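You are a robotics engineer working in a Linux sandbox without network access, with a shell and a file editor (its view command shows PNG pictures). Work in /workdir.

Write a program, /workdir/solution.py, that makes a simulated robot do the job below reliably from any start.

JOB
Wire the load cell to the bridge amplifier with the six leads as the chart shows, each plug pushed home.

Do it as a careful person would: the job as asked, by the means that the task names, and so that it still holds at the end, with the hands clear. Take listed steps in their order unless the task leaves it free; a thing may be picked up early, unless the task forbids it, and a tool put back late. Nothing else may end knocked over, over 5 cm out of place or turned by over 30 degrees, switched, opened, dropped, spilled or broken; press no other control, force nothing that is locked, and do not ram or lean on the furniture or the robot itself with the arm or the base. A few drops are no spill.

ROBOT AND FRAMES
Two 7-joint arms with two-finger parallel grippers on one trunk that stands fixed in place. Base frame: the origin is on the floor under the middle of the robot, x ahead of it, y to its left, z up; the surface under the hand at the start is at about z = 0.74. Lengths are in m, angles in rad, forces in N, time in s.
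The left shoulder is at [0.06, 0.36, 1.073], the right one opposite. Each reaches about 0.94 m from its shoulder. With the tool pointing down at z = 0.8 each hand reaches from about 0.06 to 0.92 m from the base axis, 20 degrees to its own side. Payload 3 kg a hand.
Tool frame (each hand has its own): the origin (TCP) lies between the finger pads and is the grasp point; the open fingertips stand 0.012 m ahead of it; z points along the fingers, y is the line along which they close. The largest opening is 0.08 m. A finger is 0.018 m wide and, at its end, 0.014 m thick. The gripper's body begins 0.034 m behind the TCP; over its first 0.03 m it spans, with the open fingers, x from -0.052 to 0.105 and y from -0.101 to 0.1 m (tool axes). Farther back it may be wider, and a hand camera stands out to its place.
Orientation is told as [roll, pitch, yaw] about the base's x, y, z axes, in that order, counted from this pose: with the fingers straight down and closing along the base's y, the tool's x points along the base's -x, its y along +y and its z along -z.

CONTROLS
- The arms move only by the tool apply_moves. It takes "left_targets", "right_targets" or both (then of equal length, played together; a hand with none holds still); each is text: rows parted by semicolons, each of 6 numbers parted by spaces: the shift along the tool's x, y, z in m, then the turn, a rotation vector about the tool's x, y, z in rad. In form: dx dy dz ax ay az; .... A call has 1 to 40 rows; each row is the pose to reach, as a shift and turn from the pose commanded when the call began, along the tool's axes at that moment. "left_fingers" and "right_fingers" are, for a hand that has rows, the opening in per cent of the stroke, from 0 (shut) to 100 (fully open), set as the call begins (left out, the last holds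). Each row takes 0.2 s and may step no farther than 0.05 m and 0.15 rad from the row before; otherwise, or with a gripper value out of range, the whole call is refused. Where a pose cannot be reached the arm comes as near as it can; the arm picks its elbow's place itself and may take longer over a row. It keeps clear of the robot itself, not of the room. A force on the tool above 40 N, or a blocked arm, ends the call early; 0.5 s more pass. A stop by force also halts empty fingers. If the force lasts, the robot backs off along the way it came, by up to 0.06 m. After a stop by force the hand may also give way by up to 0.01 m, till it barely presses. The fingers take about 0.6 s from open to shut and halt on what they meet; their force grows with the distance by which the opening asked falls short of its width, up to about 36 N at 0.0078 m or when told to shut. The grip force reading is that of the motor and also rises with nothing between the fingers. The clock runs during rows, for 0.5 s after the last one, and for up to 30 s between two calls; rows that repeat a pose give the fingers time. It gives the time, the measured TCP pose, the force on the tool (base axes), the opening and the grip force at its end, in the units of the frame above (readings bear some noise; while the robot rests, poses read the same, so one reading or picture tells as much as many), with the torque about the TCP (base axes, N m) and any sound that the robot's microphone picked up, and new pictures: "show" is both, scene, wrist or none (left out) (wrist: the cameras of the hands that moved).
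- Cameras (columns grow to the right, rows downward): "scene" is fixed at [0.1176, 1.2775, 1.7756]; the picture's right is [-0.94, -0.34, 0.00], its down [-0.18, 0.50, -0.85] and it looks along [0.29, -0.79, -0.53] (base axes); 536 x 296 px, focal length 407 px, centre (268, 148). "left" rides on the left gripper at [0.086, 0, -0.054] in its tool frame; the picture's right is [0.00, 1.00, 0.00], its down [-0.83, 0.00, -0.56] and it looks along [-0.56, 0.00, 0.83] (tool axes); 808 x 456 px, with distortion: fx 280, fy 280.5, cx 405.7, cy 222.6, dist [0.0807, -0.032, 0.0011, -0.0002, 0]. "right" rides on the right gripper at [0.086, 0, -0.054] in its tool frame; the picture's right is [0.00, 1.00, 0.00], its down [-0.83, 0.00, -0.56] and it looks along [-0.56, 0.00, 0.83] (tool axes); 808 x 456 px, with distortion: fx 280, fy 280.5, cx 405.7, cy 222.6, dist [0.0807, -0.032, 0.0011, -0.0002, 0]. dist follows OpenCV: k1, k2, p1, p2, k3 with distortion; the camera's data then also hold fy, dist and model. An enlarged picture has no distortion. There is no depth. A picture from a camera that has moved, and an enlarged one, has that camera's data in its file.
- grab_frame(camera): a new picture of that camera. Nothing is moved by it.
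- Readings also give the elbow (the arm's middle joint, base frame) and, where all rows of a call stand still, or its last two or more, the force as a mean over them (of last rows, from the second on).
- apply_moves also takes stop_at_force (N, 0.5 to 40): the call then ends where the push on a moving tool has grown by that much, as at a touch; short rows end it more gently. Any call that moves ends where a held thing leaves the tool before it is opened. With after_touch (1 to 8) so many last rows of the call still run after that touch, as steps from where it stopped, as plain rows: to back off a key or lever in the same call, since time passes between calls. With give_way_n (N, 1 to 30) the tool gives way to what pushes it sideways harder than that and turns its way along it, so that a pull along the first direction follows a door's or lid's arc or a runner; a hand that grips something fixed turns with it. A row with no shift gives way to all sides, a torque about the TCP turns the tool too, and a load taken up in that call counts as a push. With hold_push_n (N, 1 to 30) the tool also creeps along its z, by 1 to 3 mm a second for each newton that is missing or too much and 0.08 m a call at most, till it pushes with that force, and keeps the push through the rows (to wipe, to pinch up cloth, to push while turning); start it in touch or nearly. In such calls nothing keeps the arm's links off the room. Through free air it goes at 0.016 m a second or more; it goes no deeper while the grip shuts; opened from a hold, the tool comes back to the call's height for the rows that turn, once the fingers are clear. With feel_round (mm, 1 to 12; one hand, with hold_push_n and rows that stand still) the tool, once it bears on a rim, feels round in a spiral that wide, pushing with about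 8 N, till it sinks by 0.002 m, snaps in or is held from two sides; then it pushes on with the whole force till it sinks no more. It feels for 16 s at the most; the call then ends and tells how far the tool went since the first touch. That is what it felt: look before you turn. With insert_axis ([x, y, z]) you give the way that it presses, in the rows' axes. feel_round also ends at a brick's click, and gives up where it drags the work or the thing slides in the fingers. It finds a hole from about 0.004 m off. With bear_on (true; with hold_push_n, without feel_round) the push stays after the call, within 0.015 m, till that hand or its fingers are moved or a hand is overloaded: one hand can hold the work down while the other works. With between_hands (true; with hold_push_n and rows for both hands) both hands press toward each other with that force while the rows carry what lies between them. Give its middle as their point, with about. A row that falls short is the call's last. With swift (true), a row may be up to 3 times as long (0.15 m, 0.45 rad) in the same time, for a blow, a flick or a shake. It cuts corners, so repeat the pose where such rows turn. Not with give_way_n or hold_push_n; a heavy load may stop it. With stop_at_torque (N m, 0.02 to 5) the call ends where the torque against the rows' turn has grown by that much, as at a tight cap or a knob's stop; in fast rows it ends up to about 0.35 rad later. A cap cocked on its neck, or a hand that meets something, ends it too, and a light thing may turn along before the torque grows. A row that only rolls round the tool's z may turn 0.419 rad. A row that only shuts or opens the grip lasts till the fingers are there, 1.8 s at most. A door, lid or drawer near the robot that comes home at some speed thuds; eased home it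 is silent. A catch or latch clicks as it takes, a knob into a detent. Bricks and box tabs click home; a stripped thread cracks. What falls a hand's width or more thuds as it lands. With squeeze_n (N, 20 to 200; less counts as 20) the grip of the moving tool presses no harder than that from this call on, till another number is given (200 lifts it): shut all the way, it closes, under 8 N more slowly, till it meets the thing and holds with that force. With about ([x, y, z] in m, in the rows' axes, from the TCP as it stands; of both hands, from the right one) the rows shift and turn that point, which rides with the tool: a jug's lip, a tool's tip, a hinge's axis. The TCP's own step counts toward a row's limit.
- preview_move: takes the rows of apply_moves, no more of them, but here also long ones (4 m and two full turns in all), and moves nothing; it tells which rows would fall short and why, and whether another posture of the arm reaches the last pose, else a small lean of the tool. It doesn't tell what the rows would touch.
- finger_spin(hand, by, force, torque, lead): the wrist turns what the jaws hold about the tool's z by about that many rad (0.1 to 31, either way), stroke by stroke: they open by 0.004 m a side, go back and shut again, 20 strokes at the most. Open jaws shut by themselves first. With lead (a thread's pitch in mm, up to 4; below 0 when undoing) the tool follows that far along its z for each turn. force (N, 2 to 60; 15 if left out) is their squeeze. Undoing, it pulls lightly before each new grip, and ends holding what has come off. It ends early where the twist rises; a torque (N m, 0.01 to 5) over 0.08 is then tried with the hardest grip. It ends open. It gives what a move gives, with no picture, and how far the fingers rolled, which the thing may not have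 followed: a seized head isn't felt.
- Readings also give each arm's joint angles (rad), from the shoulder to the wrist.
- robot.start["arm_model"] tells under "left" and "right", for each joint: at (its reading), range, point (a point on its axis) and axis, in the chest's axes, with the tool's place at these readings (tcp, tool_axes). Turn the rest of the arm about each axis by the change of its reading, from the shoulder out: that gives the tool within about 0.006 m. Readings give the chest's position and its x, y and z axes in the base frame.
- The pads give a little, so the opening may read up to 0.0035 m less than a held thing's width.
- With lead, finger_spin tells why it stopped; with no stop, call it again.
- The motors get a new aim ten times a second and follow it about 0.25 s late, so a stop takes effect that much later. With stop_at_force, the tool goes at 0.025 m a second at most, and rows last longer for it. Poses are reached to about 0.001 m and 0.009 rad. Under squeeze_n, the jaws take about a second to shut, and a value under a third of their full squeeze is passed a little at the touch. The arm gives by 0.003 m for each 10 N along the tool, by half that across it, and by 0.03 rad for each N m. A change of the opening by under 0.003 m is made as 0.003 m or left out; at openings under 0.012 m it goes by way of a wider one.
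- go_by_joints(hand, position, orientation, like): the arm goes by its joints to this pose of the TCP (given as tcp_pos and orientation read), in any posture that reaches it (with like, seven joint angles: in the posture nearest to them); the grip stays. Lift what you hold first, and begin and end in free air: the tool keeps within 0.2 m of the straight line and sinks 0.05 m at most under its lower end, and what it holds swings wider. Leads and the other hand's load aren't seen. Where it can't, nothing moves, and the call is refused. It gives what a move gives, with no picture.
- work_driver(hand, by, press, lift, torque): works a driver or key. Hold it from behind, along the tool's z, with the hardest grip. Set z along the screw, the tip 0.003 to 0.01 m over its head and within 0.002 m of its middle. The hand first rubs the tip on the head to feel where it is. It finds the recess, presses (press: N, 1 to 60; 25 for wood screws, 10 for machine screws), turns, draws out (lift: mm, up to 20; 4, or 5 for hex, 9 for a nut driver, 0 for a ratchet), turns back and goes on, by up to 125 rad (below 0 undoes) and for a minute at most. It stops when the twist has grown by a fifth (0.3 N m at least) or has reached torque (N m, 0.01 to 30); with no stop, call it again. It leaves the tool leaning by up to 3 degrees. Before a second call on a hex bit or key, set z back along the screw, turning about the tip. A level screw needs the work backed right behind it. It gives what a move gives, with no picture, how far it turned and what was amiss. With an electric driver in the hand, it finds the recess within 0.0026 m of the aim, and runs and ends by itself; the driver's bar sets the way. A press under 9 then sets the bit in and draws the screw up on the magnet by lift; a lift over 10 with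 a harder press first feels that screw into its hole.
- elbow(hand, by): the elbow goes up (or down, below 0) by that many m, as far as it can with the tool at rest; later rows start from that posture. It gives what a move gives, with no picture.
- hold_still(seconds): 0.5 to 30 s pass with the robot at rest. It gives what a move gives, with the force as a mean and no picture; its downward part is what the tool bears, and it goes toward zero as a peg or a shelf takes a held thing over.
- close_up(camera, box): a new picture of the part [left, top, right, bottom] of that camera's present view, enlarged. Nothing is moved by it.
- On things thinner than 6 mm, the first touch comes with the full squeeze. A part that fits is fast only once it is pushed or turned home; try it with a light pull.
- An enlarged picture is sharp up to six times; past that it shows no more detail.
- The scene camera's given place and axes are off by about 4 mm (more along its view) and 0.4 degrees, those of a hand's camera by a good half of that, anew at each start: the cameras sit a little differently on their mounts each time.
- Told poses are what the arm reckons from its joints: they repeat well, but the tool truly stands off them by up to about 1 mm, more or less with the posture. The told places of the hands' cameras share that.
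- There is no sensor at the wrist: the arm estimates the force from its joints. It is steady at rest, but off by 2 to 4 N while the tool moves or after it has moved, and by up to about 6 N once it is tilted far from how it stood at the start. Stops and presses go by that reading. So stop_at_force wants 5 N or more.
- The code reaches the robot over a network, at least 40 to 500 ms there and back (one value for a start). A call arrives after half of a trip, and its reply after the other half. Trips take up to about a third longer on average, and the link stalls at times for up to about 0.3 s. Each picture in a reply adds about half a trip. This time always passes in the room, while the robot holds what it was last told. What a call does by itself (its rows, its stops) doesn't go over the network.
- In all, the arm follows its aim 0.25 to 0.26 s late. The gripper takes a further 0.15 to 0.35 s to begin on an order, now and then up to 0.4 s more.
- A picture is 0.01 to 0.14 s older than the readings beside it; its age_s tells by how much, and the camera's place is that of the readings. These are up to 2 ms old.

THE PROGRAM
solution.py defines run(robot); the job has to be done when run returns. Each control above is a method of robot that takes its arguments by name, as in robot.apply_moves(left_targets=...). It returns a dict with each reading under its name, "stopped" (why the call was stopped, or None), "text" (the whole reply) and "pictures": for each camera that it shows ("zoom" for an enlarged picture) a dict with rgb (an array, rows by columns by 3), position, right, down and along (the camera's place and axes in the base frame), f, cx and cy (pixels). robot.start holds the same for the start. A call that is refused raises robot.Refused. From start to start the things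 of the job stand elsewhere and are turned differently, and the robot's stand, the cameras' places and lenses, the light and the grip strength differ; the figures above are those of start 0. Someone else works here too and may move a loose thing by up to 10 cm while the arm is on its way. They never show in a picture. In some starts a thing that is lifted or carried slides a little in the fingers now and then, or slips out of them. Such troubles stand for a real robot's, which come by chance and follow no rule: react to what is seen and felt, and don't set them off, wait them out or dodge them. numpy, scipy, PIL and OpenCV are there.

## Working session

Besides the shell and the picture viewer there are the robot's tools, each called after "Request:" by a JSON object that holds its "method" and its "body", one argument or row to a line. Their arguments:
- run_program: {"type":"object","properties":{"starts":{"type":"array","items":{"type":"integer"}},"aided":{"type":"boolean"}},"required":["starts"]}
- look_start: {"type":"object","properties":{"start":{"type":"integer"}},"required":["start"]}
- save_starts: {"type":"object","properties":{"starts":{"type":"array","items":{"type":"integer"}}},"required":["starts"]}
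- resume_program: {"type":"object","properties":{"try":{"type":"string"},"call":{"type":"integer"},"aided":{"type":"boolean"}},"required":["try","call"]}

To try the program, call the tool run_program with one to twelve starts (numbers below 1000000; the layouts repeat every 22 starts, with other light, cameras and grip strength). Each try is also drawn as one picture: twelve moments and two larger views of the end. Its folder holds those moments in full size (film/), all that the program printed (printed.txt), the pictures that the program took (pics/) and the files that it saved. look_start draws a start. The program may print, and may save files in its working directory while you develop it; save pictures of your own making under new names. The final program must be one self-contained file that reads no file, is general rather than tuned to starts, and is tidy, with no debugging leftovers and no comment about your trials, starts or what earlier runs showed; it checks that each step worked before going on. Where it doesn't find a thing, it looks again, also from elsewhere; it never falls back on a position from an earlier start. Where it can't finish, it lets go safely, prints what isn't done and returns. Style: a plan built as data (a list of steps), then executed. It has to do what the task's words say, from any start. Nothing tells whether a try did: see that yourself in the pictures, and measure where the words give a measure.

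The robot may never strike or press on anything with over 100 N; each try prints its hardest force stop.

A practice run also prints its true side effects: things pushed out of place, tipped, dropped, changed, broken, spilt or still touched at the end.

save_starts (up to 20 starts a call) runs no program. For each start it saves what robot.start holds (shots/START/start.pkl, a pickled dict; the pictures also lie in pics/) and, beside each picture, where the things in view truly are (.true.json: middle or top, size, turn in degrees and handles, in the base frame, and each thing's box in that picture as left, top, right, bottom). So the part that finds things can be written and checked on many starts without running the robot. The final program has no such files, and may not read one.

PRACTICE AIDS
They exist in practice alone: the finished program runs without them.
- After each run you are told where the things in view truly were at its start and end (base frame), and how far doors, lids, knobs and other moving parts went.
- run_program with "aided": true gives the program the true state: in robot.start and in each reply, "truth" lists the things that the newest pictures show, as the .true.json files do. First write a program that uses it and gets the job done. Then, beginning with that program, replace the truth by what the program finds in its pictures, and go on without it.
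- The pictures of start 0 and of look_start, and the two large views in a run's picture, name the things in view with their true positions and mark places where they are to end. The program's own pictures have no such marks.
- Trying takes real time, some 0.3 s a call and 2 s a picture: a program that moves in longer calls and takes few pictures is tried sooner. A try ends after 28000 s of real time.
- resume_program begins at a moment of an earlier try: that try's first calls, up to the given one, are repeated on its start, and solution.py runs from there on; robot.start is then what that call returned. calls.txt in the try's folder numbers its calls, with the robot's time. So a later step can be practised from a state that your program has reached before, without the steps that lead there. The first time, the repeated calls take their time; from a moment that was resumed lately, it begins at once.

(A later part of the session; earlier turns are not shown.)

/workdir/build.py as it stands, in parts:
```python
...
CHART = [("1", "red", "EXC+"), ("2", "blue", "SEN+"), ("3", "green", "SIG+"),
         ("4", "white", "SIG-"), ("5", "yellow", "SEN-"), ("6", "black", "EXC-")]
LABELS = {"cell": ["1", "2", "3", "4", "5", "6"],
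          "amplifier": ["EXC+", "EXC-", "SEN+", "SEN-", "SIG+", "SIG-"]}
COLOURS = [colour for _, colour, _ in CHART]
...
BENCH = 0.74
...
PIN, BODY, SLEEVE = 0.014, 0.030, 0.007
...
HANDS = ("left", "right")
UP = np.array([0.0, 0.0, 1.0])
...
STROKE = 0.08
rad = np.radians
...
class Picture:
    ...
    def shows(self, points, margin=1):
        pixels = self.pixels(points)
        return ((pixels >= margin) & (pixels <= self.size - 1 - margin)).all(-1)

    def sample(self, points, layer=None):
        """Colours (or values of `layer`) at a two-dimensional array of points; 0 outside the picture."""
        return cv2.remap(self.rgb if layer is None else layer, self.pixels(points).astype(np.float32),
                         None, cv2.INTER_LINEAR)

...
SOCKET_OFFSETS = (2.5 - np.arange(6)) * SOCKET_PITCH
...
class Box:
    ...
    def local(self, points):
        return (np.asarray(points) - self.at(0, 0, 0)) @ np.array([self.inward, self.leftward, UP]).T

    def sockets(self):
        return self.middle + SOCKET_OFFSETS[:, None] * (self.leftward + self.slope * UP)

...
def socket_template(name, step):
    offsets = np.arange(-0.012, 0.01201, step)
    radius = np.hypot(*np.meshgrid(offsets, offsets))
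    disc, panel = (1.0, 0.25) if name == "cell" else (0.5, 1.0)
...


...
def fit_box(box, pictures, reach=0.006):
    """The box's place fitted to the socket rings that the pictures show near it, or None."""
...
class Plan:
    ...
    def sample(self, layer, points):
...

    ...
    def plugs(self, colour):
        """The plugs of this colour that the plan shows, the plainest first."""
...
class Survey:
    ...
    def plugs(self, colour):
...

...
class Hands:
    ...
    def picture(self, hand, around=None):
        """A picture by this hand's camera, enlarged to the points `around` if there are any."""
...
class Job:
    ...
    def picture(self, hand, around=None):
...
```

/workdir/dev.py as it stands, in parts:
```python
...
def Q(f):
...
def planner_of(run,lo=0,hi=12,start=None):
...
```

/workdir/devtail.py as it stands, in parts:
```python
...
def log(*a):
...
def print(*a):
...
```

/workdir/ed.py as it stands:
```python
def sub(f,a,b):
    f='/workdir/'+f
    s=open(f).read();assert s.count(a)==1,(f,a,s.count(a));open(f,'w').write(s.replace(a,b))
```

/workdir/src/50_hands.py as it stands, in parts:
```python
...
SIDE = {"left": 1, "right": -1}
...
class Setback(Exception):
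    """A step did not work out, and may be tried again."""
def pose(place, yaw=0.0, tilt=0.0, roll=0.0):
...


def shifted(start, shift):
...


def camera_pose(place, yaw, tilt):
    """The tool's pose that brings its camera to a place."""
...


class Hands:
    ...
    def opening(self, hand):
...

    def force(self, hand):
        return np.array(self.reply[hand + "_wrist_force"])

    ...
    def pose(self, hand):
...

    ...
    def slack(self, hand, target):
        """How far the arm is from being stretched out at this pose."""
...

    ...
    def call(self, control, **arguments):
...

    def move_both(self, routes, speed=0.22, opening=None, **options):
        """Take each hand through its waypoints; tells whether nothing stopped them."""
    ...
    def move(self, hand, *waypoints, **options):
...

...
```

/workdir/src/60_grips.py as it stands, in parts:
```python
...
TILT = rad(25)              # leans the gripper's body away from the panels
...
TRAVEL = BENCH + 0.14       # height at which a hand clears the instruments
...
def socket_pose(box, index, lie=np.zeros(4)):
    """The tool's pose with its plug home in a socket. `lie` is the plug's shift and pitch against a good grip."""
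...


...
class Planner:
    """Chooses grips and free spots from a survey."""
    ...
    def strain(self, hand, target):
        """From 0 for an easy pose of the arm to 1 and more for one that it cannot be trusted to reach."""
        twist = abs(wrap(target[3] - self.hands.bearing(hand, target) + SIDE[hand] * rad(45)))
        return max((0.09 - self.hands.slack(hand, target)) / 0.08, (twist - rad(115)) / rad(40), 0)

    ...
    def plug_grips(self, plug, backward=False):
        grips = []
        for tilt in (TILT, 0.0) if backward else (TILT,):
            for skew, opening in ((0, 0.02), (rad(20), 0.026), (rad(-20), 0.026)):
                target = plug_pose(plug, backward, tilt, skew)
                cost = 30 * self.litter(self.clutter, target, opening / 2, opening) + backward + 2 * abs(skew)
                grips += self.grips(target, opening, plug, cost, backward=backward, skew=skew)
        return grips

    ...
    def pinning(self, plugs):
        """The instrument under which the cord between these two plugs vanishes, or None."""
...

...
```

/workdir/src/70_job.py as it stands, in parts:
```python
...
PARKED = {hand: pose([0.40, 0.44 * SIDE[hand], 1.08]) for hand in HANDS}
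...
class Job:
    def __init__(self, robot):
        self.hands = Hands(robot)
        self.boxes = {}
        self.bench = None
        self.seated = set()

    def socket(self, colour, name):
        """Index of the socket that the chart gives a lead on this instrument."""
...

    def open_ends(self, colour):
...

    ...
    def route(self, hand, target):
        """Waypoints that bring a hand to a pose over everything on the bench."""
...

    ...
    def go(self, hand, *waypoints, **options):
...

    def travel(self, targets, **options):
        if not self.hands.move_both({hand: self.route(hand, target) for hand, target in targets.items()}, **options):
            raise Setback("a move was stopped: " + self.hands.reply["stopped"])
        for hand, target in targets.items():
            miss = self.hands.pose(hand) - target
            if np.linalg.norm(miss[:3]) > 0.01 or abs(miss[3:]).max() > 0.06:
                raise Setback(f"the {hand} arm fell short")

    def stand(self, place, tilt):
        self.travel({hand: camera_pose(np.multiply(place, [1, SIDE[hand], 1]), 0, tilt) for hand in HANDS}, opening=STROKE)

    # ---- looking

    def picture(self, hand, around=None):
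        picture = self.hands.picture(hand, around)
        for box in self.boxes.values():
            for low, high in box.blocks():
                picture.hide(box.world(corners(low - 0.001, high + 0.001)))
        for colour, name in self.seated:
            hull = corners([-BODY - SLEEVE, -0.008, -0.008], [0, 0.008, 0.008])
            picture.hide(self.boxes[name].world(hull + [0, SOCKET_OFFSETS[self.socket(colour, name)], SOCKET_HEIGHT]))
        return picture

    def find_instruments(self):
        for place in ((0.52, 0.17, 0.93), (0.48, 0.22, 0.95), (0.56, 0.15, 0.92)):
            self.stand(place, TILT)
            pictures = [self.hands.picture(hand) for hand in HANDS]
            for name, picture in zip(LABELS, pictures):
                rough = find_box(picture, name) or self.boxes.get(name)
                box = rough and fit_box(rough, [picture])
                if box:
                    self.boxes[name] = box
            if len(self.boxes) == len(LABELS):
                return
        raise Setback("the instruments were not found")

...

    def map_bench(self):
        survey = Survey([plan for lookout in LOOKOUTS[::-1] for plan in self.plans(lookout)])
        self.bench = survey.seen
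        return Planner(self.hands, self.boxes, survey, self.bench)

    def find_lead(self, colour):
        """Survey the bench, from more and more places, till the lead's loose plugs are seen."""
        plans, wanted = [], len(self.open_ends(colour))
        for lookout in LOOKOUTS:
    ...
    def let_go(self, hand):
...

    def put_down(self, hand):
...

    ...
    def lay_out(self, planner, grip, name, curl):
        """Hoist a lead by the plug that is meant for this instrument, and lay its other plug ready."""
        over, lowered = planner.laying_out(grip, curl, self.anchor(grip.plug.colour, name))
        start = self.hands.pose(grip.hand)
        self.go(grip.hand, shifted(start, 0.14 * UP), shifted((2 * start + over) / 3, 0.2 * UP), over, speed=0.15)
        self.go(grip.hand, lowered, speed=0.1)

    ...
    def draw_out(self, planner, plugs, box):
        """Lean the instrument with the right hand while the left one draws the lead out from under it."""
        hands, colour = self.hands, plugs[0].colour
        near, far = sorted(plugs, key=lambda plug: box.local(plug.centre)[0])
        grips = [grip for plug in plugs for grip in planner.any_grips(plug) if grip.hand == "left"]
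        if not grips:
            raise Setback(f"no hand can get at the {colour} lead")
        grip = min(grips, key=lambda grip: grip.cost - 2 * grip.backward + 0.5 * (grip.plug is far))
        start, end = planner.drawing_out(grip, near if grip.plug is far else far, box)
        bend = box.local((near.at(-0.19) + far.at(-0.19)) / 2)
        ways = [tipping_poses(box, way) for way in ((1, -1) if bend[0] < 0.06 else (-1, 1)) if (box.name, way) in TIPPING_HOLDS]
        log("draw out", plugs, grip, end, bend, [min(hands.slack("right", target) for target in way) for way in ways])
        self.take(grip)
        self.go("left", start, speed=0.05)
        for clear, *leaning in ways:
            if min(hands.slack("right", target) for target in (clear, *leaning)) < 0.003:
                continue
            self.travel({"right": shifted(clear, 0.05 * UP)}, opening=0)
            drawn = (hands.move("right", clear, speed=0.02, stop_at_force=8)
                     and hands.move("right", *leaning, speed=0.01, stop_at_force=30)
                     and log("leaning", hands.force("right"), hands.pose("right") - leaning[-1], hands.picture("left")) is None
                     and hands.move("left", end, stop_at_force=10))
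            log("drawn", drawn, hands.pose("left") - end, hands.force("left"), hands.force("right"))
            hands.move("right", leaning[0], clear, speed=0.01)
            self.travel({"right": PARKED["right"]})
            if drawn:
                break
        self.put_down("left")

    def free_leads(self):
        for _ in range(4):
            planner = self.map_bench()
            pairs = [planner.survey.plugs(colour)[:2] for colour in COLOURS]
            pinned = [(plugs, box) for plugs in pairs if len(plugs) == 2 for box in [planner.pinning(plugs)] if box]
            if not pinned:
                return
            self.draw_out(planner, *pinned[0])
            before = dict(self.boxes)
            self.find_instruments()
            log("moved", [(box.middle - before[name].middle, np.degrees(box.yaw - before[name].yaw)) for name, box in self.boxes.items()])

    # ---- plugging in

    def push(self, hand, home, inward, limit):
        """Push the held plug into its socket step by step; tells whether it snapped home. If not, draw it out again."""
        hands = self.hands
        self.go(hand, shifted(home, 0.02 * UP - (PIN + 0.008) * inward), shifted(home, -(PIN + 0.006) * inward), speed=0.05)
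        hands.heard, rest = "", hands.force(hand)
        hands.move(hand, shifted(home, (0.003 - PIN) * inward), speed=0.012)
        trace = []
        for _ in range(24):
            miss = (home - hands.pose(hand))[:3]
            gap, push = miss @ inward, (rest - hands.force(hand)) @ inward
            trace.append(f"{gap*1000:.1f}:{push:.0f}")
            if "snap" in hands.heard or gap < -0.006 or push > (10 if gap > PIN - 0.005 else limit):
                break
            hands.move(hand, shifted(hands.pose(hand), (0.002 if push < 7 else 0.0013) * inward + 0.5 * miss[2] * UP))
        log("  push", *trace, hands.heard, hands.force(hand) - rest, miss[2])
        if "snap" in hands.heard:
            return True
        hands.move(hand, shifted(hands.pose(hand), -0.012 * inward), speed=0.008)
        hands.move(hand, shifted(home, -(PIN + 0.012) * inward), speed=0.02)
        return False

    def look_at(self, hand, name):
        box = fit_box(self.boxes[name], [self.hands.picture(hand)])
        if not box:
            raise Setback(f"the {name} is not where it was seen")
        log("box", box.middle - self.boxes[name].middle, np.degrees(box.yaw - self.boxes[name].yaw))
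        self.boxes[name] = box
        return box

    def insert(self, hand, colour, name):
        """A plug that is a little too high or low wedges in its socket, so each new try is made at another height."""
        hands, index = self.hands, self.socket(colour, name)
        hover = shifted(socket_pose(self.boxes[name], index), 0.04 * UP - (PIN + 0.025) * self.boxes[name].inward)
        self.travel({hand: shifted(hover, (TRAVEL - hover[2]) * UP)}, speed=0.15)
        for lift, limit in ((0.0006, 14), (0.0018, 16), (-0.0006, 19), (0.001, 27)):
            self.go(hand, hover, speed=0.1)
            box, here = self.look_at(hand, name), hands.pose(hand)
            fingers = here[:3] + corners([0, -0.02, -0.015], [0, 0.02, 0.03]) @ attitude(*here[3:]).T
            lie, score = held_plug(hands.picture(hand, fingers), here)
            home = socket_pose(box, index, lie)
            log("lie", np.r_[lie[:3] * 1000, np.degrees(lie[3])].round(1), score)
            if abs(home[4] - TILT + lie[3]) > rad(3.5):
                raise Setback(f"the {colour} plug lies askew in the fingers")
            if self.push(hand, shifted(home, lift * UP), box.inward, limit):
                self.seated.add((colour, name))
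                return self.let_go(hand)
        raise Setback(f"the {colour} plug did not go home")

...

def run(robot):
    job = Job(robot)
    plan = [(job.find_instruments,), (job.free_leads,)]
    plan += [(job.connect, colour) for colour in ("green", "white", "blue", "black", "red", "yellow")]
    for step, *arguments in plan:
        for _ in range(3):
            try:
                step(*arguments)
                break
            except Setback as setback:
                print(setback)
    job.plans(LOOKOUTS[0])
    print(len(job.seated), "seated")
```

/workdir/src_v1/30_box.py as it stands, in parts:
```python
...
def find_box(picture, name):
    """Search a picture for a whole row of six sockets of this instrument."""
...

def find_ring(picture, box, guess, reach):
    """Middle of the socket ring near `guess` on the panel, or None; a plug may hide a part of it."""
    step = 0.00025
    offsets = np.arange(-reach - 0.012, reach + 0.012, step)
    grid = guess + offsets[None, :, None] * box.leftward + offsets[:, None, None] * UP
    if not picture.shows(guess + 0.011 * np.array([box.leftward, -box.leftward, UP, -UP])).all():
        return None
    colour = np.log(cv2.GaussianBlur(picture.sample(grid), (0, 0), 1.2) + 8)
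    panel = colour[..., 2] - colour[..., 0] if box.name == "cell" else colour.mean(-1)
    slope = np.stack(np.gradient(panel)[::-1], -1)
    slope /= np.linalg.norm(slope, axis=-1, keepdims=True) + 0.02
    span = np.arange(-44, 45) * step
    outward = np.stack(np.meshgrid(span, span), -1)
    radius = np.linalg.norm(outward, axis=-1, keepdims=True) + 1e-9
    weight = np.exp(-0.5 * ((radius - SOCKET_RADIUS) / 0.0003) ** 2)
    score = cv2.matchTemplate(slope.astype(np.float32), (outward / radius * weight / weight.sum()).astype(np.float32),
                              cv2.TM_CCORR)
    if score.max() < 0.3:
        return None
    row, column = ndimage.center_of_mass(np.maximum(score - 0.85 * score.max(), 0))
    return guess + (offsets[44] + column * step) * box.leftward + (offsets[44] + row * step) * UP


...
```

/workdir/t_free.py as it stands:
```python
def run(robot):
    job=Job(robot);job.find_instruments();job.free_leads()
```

Request:
{"method": "resume_program", "body": {
  "try": "026_start7",
  "call": 28
}}

```text
start 7: the program ran to its end; ended at 84 s after 7 calls; force stops 0; side effects: none; picture: runs/028_start7/film.png
truly, at the start (base frame, m): red lead middle [0.752, 0.291, 0.742]; red plug middle [0.648, 0.389, 0.746], turned 40.0 degrees; red plug middle [0.685, 0.417, 0.746], turned -147.0 degrees; blue lead middle [0.602, -0.328, 0.743]; blue plug middle [0.504, -0.224, 0.746], turned 35.0 degrees; blue plug middle [0.543, -0.202, 0.746], turned 32.0 degrees; green lead middle [0.627, -0.12, 0.742]; green plug middle [0.605, 0.02, 0.746], turned 174.0 degrees; green plug middle [0.651, 0.02, 0.746], turned 172.0 degrees; white lead middle [0.684, -0.398, 0.743]; white plug middle [0.644, -0.262, 0.746], turned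 -173.0 degrees; white plug middle [0.69, -0.257, 0.746], turned -176.0 degrees; yellow lead middle [0.544, 0.189, 0.742]; yellow plug middle [0.461, 0.307, 0.746], turned -167.0 degrees; yellow plug middle [0.505, 0.322, 0.746], turned 22.0 degrees; black lead middle [0.446, -0.024, 0.742]
truly, at the end (base frame, m): red lead middle [0.581, 0.209, 0.743]; red plug middle [0.381, 0.129, 0.746], turned -80.0 degrees; red plug middle [0.681, 0.403, 0.746], turned 156.0 degrees; blue lead middle [0.602, -0.328, 0.743]; blue plug middle [0.504, -0.224, 0.746], turned 35.0 degrees; blue plug middle [0.543, -0.202, 0.746], turned 32.0 degrees; green lead middle [0.627, -0.12, 0.742]; green plug middle [0.605, 0.02, 0.746], turned 174.0 degrees; green plug middle [0.651, 0.02, 0.746], turned 172.0 degrees; white lead middle [0.684, -0.398, 0.743]; white plug middle [0.644, -0.262, 0.746], turned -173.0 degrees; white plug middle [0.69, -0.257, 0.746], turned -176.0 degrees; yellow lead middle [0.544, 0.189, 0.742]; yellow plug middle [0.461, 0.307, 0.746], turned -168.0 degrees; yellow plug middle [0.505, 0.322, 0.746], turned 22.0 degrees; black lead middle [0.446, -0.024, 0.742]
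[29] 68.6 [ 0.3754  0.1317  0.9066 -0.9032  0.429   0.0018] [0.1341, 0.418, 1.386] [-1.628, 0.258, 1.916, 2.885, -1.122, -0.01, 0.478] None
[30] 71.2 [ 0.3985  0.4409  1.0787  0.002   0.002  -0.01  ] [-0.0671, 0.5641, 1.295] [-2.384, 0.983, 2.311, 2.604, -0.665, 1.374, 0.361] None
[30] [-0.06, -0.3358, 1.3758] [-0.209, -0.639, -0.016, 2.646, -0.014, 1.133, -0.22]
[31] 73.5 [ 0.5931  0.2194  1.0677 -0.0004 -0.354   0.0066] [0.193, 0.228, 1.34] [-1.95, -0.464, 1.997, 1.712, 0.419, 1.611, -0.049] None
[32] 75.7 [ 0.721   0.1696  0.9169  0.0007  0.438  -0.0027] [0.2221, 0.16, 1.2752] [-2.002, -0.724, 2.267, 1.923, 0.885, 0.422, -0.25] None
[33] 77.9 [ 0.5911  0.2204  1.0696  0.0013 -0.342   0.0019] [0.188, 0.2279, 1.3429] [-1.915, -0.454, 1.965, 1.735, 0.421, 1.593, -0.052] None
[34] 82.0 [ 0.5002  0.3599  1.0804  0.002  -0.002  -0.002 ] [0.036, 0.364, 1.3989] [0.035, -0.328, -0.033, 2.398, -0.012, 1.075, 0.01] None
[34] time: 82.0
left_tcp_pos: [0.5002, 0.3599, 1.0804]
left_orientation: [-0.002, 0.002, 0.002]
left_wrist_force: [-0.2, 0.3, 1.3]
left_wrist_torque: [0.01, 0.01, 0.15]
left_grip_width: 0.0799
left_grasp_force: 0.1
left_joint angles: [0.035, -0.328, -0.033, 2.398, -0.012, 1.075, 0.01]
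left_elbow: [0.036,
[35] 83.4 [ 0.4001  0.4404  1.0791 -0.      0.005   0.    ] [-0.065, 0.364, 1.3751] [-0.068, -0.646, -0.15, 2.651, -0.099, 1.127, -0.147] None
```

```bash
cd /workdir
cat > /tmp/a.py <<'E'
from dev import *
def vacancy(picture, box):
    step=0.001
    offsets=np.arange(-0.009,0.00901,step)
    T=socket_template(box.name,step)[5:-5,5:-5]
    out=[]
    for s in box.sockets():
        g=s+offsets[None,:,None]*box.leftward+offsets[:,None,None]*UP
        out.append(cv2.matchTemplate(picture.sample(g)[...,:2].mean(-1),T,cv2.TM_CCOEFF_NORMED).max() if picture.shows(g).all() else np.nan)
    return np.array(out)
E={};F={}
for f in sorted(glob.glob('runs/022_start*/p*insert_?.pk')+glob.glob('runs/02[26]_start*/p*find_instruments_?.pk')):
    p=Q(f)
    for name,box in p.boxes.items():
        b=fit_box(box,[p])
        if not b: continue
        v=vacancy(p,b)
        for c,(ce,_,am) in zip(COLOURS,CHART):
            i=LABELS[name].index(ce if name=='cell' else am)
            if np.isfinite(v[i]) and (abs(b.local(p.position)[1]-SOCKET_OFFSETS[i])<0.12): (F if (c,name) in p.seated else E).setdefault((name,'find' in f),[]).append(v[i])
for k in E: print('empty',k,len(E[k]),np.sort(E[k])[:12].round(2),np.median(E[k]))
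for k in F: print('full',k,len(F[k]),np.sort(F[k])[-8:].round(2))
E
python /tmp/a.py; grep -rh "heard" runs/*/log.txt | sed 's/.*heard/heard/' | sort | uniq -c | sort -rn | head
```

```text
empty ('amplifier', False) 76 [-0.22 -0.05  0.07  0.1   0.23  0.25  0.27  0.33  0.33  0.37  0.39  0.4 ] 0.7464509606361389
empty ('cell', False) 76 [0.18 0.24 0.25 0.26 0.31 0.33 0.38 0.41 0.42 0.51 0.54 0.6 ] 0.9402872025966644
empty ('amplifier', True) 19 [0.75 0.77 0.77 0.77 0.77 0.78 0.78 0.79 0.81 0.85 0.86 0.86] 0.8523217
empty ('cell', True) 12 [0.95 0.95 0.95 0.96 0.96 0.96 0.96 0.97 0.97 0.97 0.98 0.98] 0.961951
full ('amplifier', False) 58 [0.49 0.49 0.5  0.5  0.51 0.53 0.55 0.57]
full ('cell', False) 52 [0.41 0.42 0.42 0.48 0.91 0.92 0.95 0.95]
      5 heard: snap
      5 heard: pop']
      5 heard: pop
      4 heard: snap None
      1 heard: snap']
      1 heard: snap stopped in row 1 (right hand): the force on the tool passed its limit at 40 N (the readings are from after the stop); the commanded pose is now the measured one [14.4  4.2 -2.3]
      1 heard: snap [-9.8 -0.9  3.9]
      1 heard: snap [-9.4 -1.3  0.8]
      1 heard: snap [-7.1  2.  -0.3]
      1 heard: snap [-6.5 -4.8  0.7]
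```

```bash
cd /workdir && sed -i 's/^for k in E.*//; s/^for k in F.*//; s/            if np.isfinite(v\[i\]) and.*/            if (c,name) in p.seated and v[i]>0.6: print(f,c,name,v[i])/' /tmp/a.py && python /tmp/a.py; grep -n -i "half\|pop" runs/022_start*/log.txt | cut -c1-200; grep -n "direct" runs/022_start4/log.txt | cut -c1-100 | head -14
```

```text
runs/022_start4/p0238_insert_r.pk blue cell 0.8731582164764404
runs/022_start4/p0264_insert_r.pk blue cell 0.90073395
runs/022_start4/p0266_insert_r.pk blue cell 0.9162543
runs/022_start4/p0294_insert_l.pk blue cell 0.9539528
runs/022_start4/p0296_insert_l.pk blue cell 0.9450873
runs/022_start4/p0325_insert_l.pk blue cell 0.9487977623939514
runs/022_start4/p0353_insert_l.pk blue cell 0.923569
runs/022_start4/p0355_insert_l.pk blue cell 0.906047
runs/022_start4/log.txt:30:[190 280s] PRINT HALF blue amplifier
runs/022_start4/log.txt:36:[224 325s] PRINT HALF blue cell
runs/022_start4/log.txt:51:[313 456s] PRINT HALF red cell
runs/022_start8/log.txt:19:[129 163s] PRINT HALF white cell
runs/022_start8/log.txt:25:[163 206s] PRINT HALF blue amplifier
runs/022_start8/log.txt:51:[328 435s] PRINT HALF red amplifier
2:[15 15s] direct amplifier <right 0.610,-0.030 99d/25 cost 0.00 tail 0.00 >
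7:[47 61s] direct cell <left 0.713,-0.052 37d/25 cost 1.24 tail 0.00 >
11:[75 98s] direct amplifier <right 0.675,-0.288 93d/25 cost 0.00 tail 0.00 >
19:[115 163s] direct cell <right 0.663,-0.372 68d/25 cost 0.00 tail 0.00 >
26:[160 233s] direct amplifier <right 0.612,-0.326 157d/25 cost 0.00 tail 0.00 >
32:[195 286s] direct cell <right 0.624,0.101 111d/25 cost 0.04 tail 0.00 >
38:[229 332s] direct amplifier <right 0.517,0.027 105d/25 cost 0.00 tail 0.00 >
43:[257 376s] direct cell <right 0.536,0.015 117d/25 cost 0.00 tail 0.00 >
47:[285 416s] direct cell <left 0.715,0.341 61d/25 cost 0.00 tail 0.00 >
53:[318 462s] direct amplifier <left 0.591,0.152 -143d/25 cost 0.00 tail 0.00 >
57:[344 502s] direct cell <left 0.513,0.239 53d/25 cost 0.00 tail 0.00 >
62:[374 546s] direct amplifier <right 0.562,0.062 177d/25 cost 0.22 tail 0.00 >
```

```bash
cd /workdir && cp -r src src_v2 && cat > /tmp/e.py <<'E'
from ed import sub
sub('src/30_box.py','''def find_ring(''','''def vacant(picture, box, index):
    """Whether the picture plainly shows this socket with no plug in it."""
    offsets = np.arange(-9, 10) * 0.001
    patch = picture.sample(box.sockets()[index] + offsets[None, :, None] * box.leftward + offsets[:, None, None] * UP)
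    return cv2.matchTemplate(socket_template(box.name, 0.001)[2:-2, 2:-2], patch[..., :2].mean(-1), cv2.TM_CCOEFF_NORMED).max() > 0.67


def find_ring(''')
sub('src/30_box.py','socket_template(box.name, 0.001)[2:-2, 2:-2], patch[..., :2].mean(-1)','patch[..., :2].mean(-1), socket_template(box.name, 0.001)[5:-5, 5:-5]')
sub('src/50_hands.py','''    def force(self, hand):''','''    def holds(self, hand):
        return 0.001 < self.opening(hand) < 0.014

    def twisted(self, hand):
        return abs(self.reply[hand + "_joint angles"][2]) > 1.2

    def force(self, hand):''')
sub('src/50_hands.py','''    def picture(self, hand, around=None):''','''    def untwist(self, hand, place):
        """Go to a place, fingers down, in the posture that the arm began in."""
        self.call("go_by_joints", hand=hand, position=place.tolist(), orientation=[0, 0, 0],
                  like=self.robot.start[hand + "_joint angles"])

    def picture(self, hand, around=None):''')
sub('src/60_grips.py','''        return max((0.09 - self.hands.slack(hand, target)) / 0.08, (twist - rad(115)) / rad(40), 0)''',
'''        slack = self.hands.slack(hand, target)
        return max((0.09 - slack) / 0.08, (slack - 0.38) / 0.06, (twist - rad(115)) / rad(40), 0)''')
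sub('src/60_grips.py','for tilt in (TILT, 0.0) if','for tilt in (0.0, TILT) if')
E
python /tmp/e.py && python - <<'E'
s=open('/workdir/src/70_job.py').read()
def sub(a,b):
    global s
    assert s.count(a)==1,(a,s.count(a));s=s.replace(a,b)
sub('''        self.seated = set()
''','''        self.pinned = {}
        self.seated = set()
        self.pops = 0
''')
sub('''    def travel(self, targets, **options):
        if not self.hands.move_both({hand: self.route(hand, target) for hand, target in targets.items()}, **options):
            raise Setback("a move was stopped: " + self.hands.reply["stopped"])
        for hand, target in targets.items():
            miss = self.hands.pose(hand) - target
            if np.linalg.norm(miss[:3]) > 0.01 or abs(miss[3:]).max() > 0.06:
                raise Setback(f"the {hand} arm fell short")

    def stand(self, place, tilt):
        self.travel({hand: camera_pose(np.multiply(place, [1, SIDE[hand], 1]), 0, tilt) for hand in HANDS}, opening=STROKE)
''','''    def reached(self, hand, target):
        miss = self.hands.pose(hand) - target
        return np.linalg.norm(miss[:3]) < 0.01 and abs(miss[3:]).max() < 0.06

    def travel(self, targets, **options):
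        if not self.hands.move_both({hand: self.route(hand, target) for hand, target in targets.items()}, **options):
            raise Setback("a move was stopped: " + self.hands.reply["stopped"])
        for hand, target in targets.items():
            if not self.reached(hand, target):
                raise Setback(f"the {hand} arm fell short")

    def stand(self, place, tilt):
        targets = {hand: camera_pose(np.multiply(place, [1, SIDE[hand], 1]), 0, tilt) for hand in HANDS}
        self.travel(targets, opening=STROKE)
        if any(self.hands.twisted(hand) for hand in HANDS):
            self.park()
            self.travel(targets, opening=STROKE)

    def park(self):
        """Put down what the hands still hold, and take them well clear of the work."""
        hands = self.hands
        for hand in sorted(HANDS, key=hands.holds):
            if hands.holds(hand):
                here = hands.pose(hand)
                if here[2] > BENCH + 0.045:
                    hands.move(hand, *self.route(hand, pose([min(here[0], 0.6), here[1], TRAVEL], *here[3:])), speed=0.1)
                self.put_down(hand)
            if not self.reached(hand, PARKED[hand]):
                any(hands.move(hand, *self.route(hand, PARKED[hand]), speed=speed) for speed in (0.2, 0.05))
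            if hands.twisted(hand) or not self.reached(hand, PARKED[hand]):
                log("untwist", hand, hands.pose(hand))
                hands.untwist(hand, PARKED[hand][:3])
''')
sub('''            for name, picture in zip(LABELS, pictures):
                rough = find_box(picture, name) or self.boxes.get(name)
                box = rough and fit_box(rough, [picture])
                if box:
                    self.boxes[name] = box
            if len(self.boxes) == len(LABELS):
                return
        raise''','''            found |= {name for name, picture in zip(LABELS, pictures) if self.locate(picture, name)}
            if len(found) == len(LABELS):
                return dict(zip(LABELS, pictures))
        raise''')
sub('''    def find_instruments(self):
''','''    def locate(self, picture, name):
        """Find an instrument in a picture: where it was last seen, or else anywhere."""
        known = self.boxes.get(name)
        box = known and fit_box(known, [picture])
        if not box or np.linalg.norm(box.middle - known.middle) > 0.004:
            rough = find_box(picture, name) or known and fit_box(known, [picture], reach=0.016)
            box = rough and fit_box(rough, [picture]) or box
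        if box:
            if known and np.linalg.norm(box.middle - known.middle) > 0.002: log("box", name, box.middle - known.middle, np.degrees(box.yaw - known.yaw))
            self.boxes[name] = box
        return box

    def find_instruments(self):
        """Look at both panels; gives the picture of each."""
        found = set()
''')
sub('''        self.bench = survey.seen
        return Planner(self.hands, self.boxes, survey, self.bench)
''','''        self.bench = survey.seen
        planner = Planner(self.hands, self.boxes, survey, self.bench)
        pairs = {colour: survey.plugs(colour)[:2] for colour in COLOURS}
        self.pinned = {colour: (plugs, box) for colour, plugs in pairs.items() if len(plugs) == 2 and (box := planner.pinning(plugs))}
        return planner
''')
sub('''    def map_bench(self):
''','''    def map_bench(self):
        """See where the bench is bare, and which leads run under an instrument."""
''')
i=s.index('    def free_leads(self):');j=s.index('    # ---- plugging in')
s=s[:i]+'''    def free(self, colour):
        for _ in range(3):
            planner = colour in self.pinned and self.map_bench()
            if colour not in self.pinned:
                return
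            self.draw_out(planner, *self.pinned[colour])
            self.find_instruments()
        raise Setback(f"the {colour} lead still runs under an instrument")

'''+s[j:]
sub('''                     and log("leaning", hands.force("right"), hands.pose("right") - leaning[-1], hands.picture("left")) is None
''','')
sub('''        self.go(grip.hand, shifted(start, 0.14 * UP), shifted((2 * start + over) / 3, 0.2 * UP), over, speed=0.15)
''','''        care = {"stop_at_force": 8} if grip.plug.colour in self.pinned else {}
        self.go(grip.hand, shifted(start, 0.14 * UP), shifted((2 * start + over) / 3, 0.2 * UP), over, speed=0.15, **care)
''')
sub('''        hands.heard, rest = "", hands.force(hand)
''','''        snaps, rest = hands.heard.count("snap"), hands.force(hand)
''')
sub('''            if "snap" in hands.heard or gap''','''            if hands.heard.count("snap") > snaps or gap''')
sub('''        log("  push", *trace, hands.heard, hands.force(hand) - rest, miss[2])
        if "snap" in hands.heard:
''','''        log("  push", *trace, "SNAP" if hands.heard.count("snap") > snaps else "NO", hands.force(hand) - rest, miss[2])
        if hands.heard.count("snap") > snaps:
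''')
i=s.index('    def look_at(self');j=s.index('            fingers = here')
s=s[:i]+'''    def hover(self, colour, name):
        box = self.boxes[name]
        return shifted(socket_pose(box, self.socket(colour, name)), 0.04 * UP - (PIN + 0.025) * box.inward)

    def look_at(self, hand, name):
        if not self.locate(self.hands.picture(hand), name):
            raise Setback(f"the {name} is not where it was seen")
        return self.boxes[name]

    def approach(self, hand, colour, name):
        """Carry a plug to over its socket, and see that the instrument still stands there."""
        for _ in range(3):
            hover = self.hover(colour, name)
            self.travel({hand: shifted(hover, (TRAVEL - hover[2]) * UP)}, speed=0.15)
            self.look_at(hand, name)
            if np.linalg.norm((self.hover(colour, name) - hover)[:3]) < 0.01:
                return
        raise Setback(f"the {name} does not stay in one place")

    def insert(self, hand, colour, name):
        """A plug that is a little too high or low wedges in its socket, so each new try is made at another height."""
        hands, index = self.hands, self.socket(colour, name)
        self.approach(hand, colour, name)
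        for lift, limit in ((0.0006, 14), (0.0018, 16), (-0.0006, 19), (0.001, 27)):
            self.go(hand, self.hover(colour, name), speed=0.1)
            box, here = self.look_at(hand, name), hands.pose(hand)
'''+s[j:]
i=s.index('\n\ndef run(robot):')
s=s[:i]+'''
    # ---- checking

    def press_home(self, colour, name):
        """Take hold of a plug that stands in its socket, and push it."""
        hands, box = self.hands, self.boxes[name]
        home = socket_pose(box, self.socket(colour, name))
        hand = max(HANDS, key=lambda hand: hands.slack(hand, home))
        self.travel({**PARKED, hand: shifted(home, 0.04 * UP - 0.02 * box.inward)}, opening=0.02)
        self.go(hand, shifted(home, 0.02 * UP - 0.004 * box.inward), shifted(home, -0.004 * box.inward), speed=0.02, stop_at_force=8)
        hands.move(hand, opening=0)
        hands.move(hand, shifted(home, 0.005 * box.inward), speed=0.003, stop_at_force=11)
        self.let_go(hand)

    def inspect(self):
        """Strike off the plugs that have left their sockets. If more were heard to come loose, press all home again."""
        pictures = self.find_instruments()
        gone = {(colour, name) for colour, name in self.seated if vacant(pictures[name], self.boxes[name], self.socket(colour, name))}
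        self.seated -= gone
        loose, self.pops = self.hands.heard.count("pop") - self.pops - len(gone), self.hands.heard.count("pop")
        snaps = self.hands.heard.count("snap")
        log("inspect", gone, loose)
        for colour, name in sorted(self.seated):
            if self.hands.heard.count("snap") < snaps + loose:
                self.press_home(colour, name)

    def attempt(self, step, *arguments):
        """Carry out a step of the plan; after a setback, clear the hands, look round and begin the step anew."""
        for again in (False, True, True, True):
            try:
                if again:
                    self.park()
                    self.find_instruments()
                return step(*arguments)
            except (Setback, self.hands.robot.Refused) as trouble:
                print(trouble)


def run(robot):
    job = Job(robot)
    wiring = [(job.connect, colour) for colour in ("green", "white", "blue", "black", "red", "yellow")]
    plan = [(job.find_instruments,), (job.map_bench,), *((job.free, colour) for colour in COLOURS),
            *wiring, (job.inspect,), *wiring, (job.inspect,), (job.park,)]
    for step in plan:
        job.attempt(*step)
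    missing = [f"{colour} lead to the {name}" for colour in COLOURS for name in job.open_ends(colour)]
    print("Not done: " + ", ".join(missing) if missing else "All twelve plugs are home.")
'''
open('/workdir/src/70_job.py','w').write(s)
E
./mk.sh
```

```text
(no output)
```

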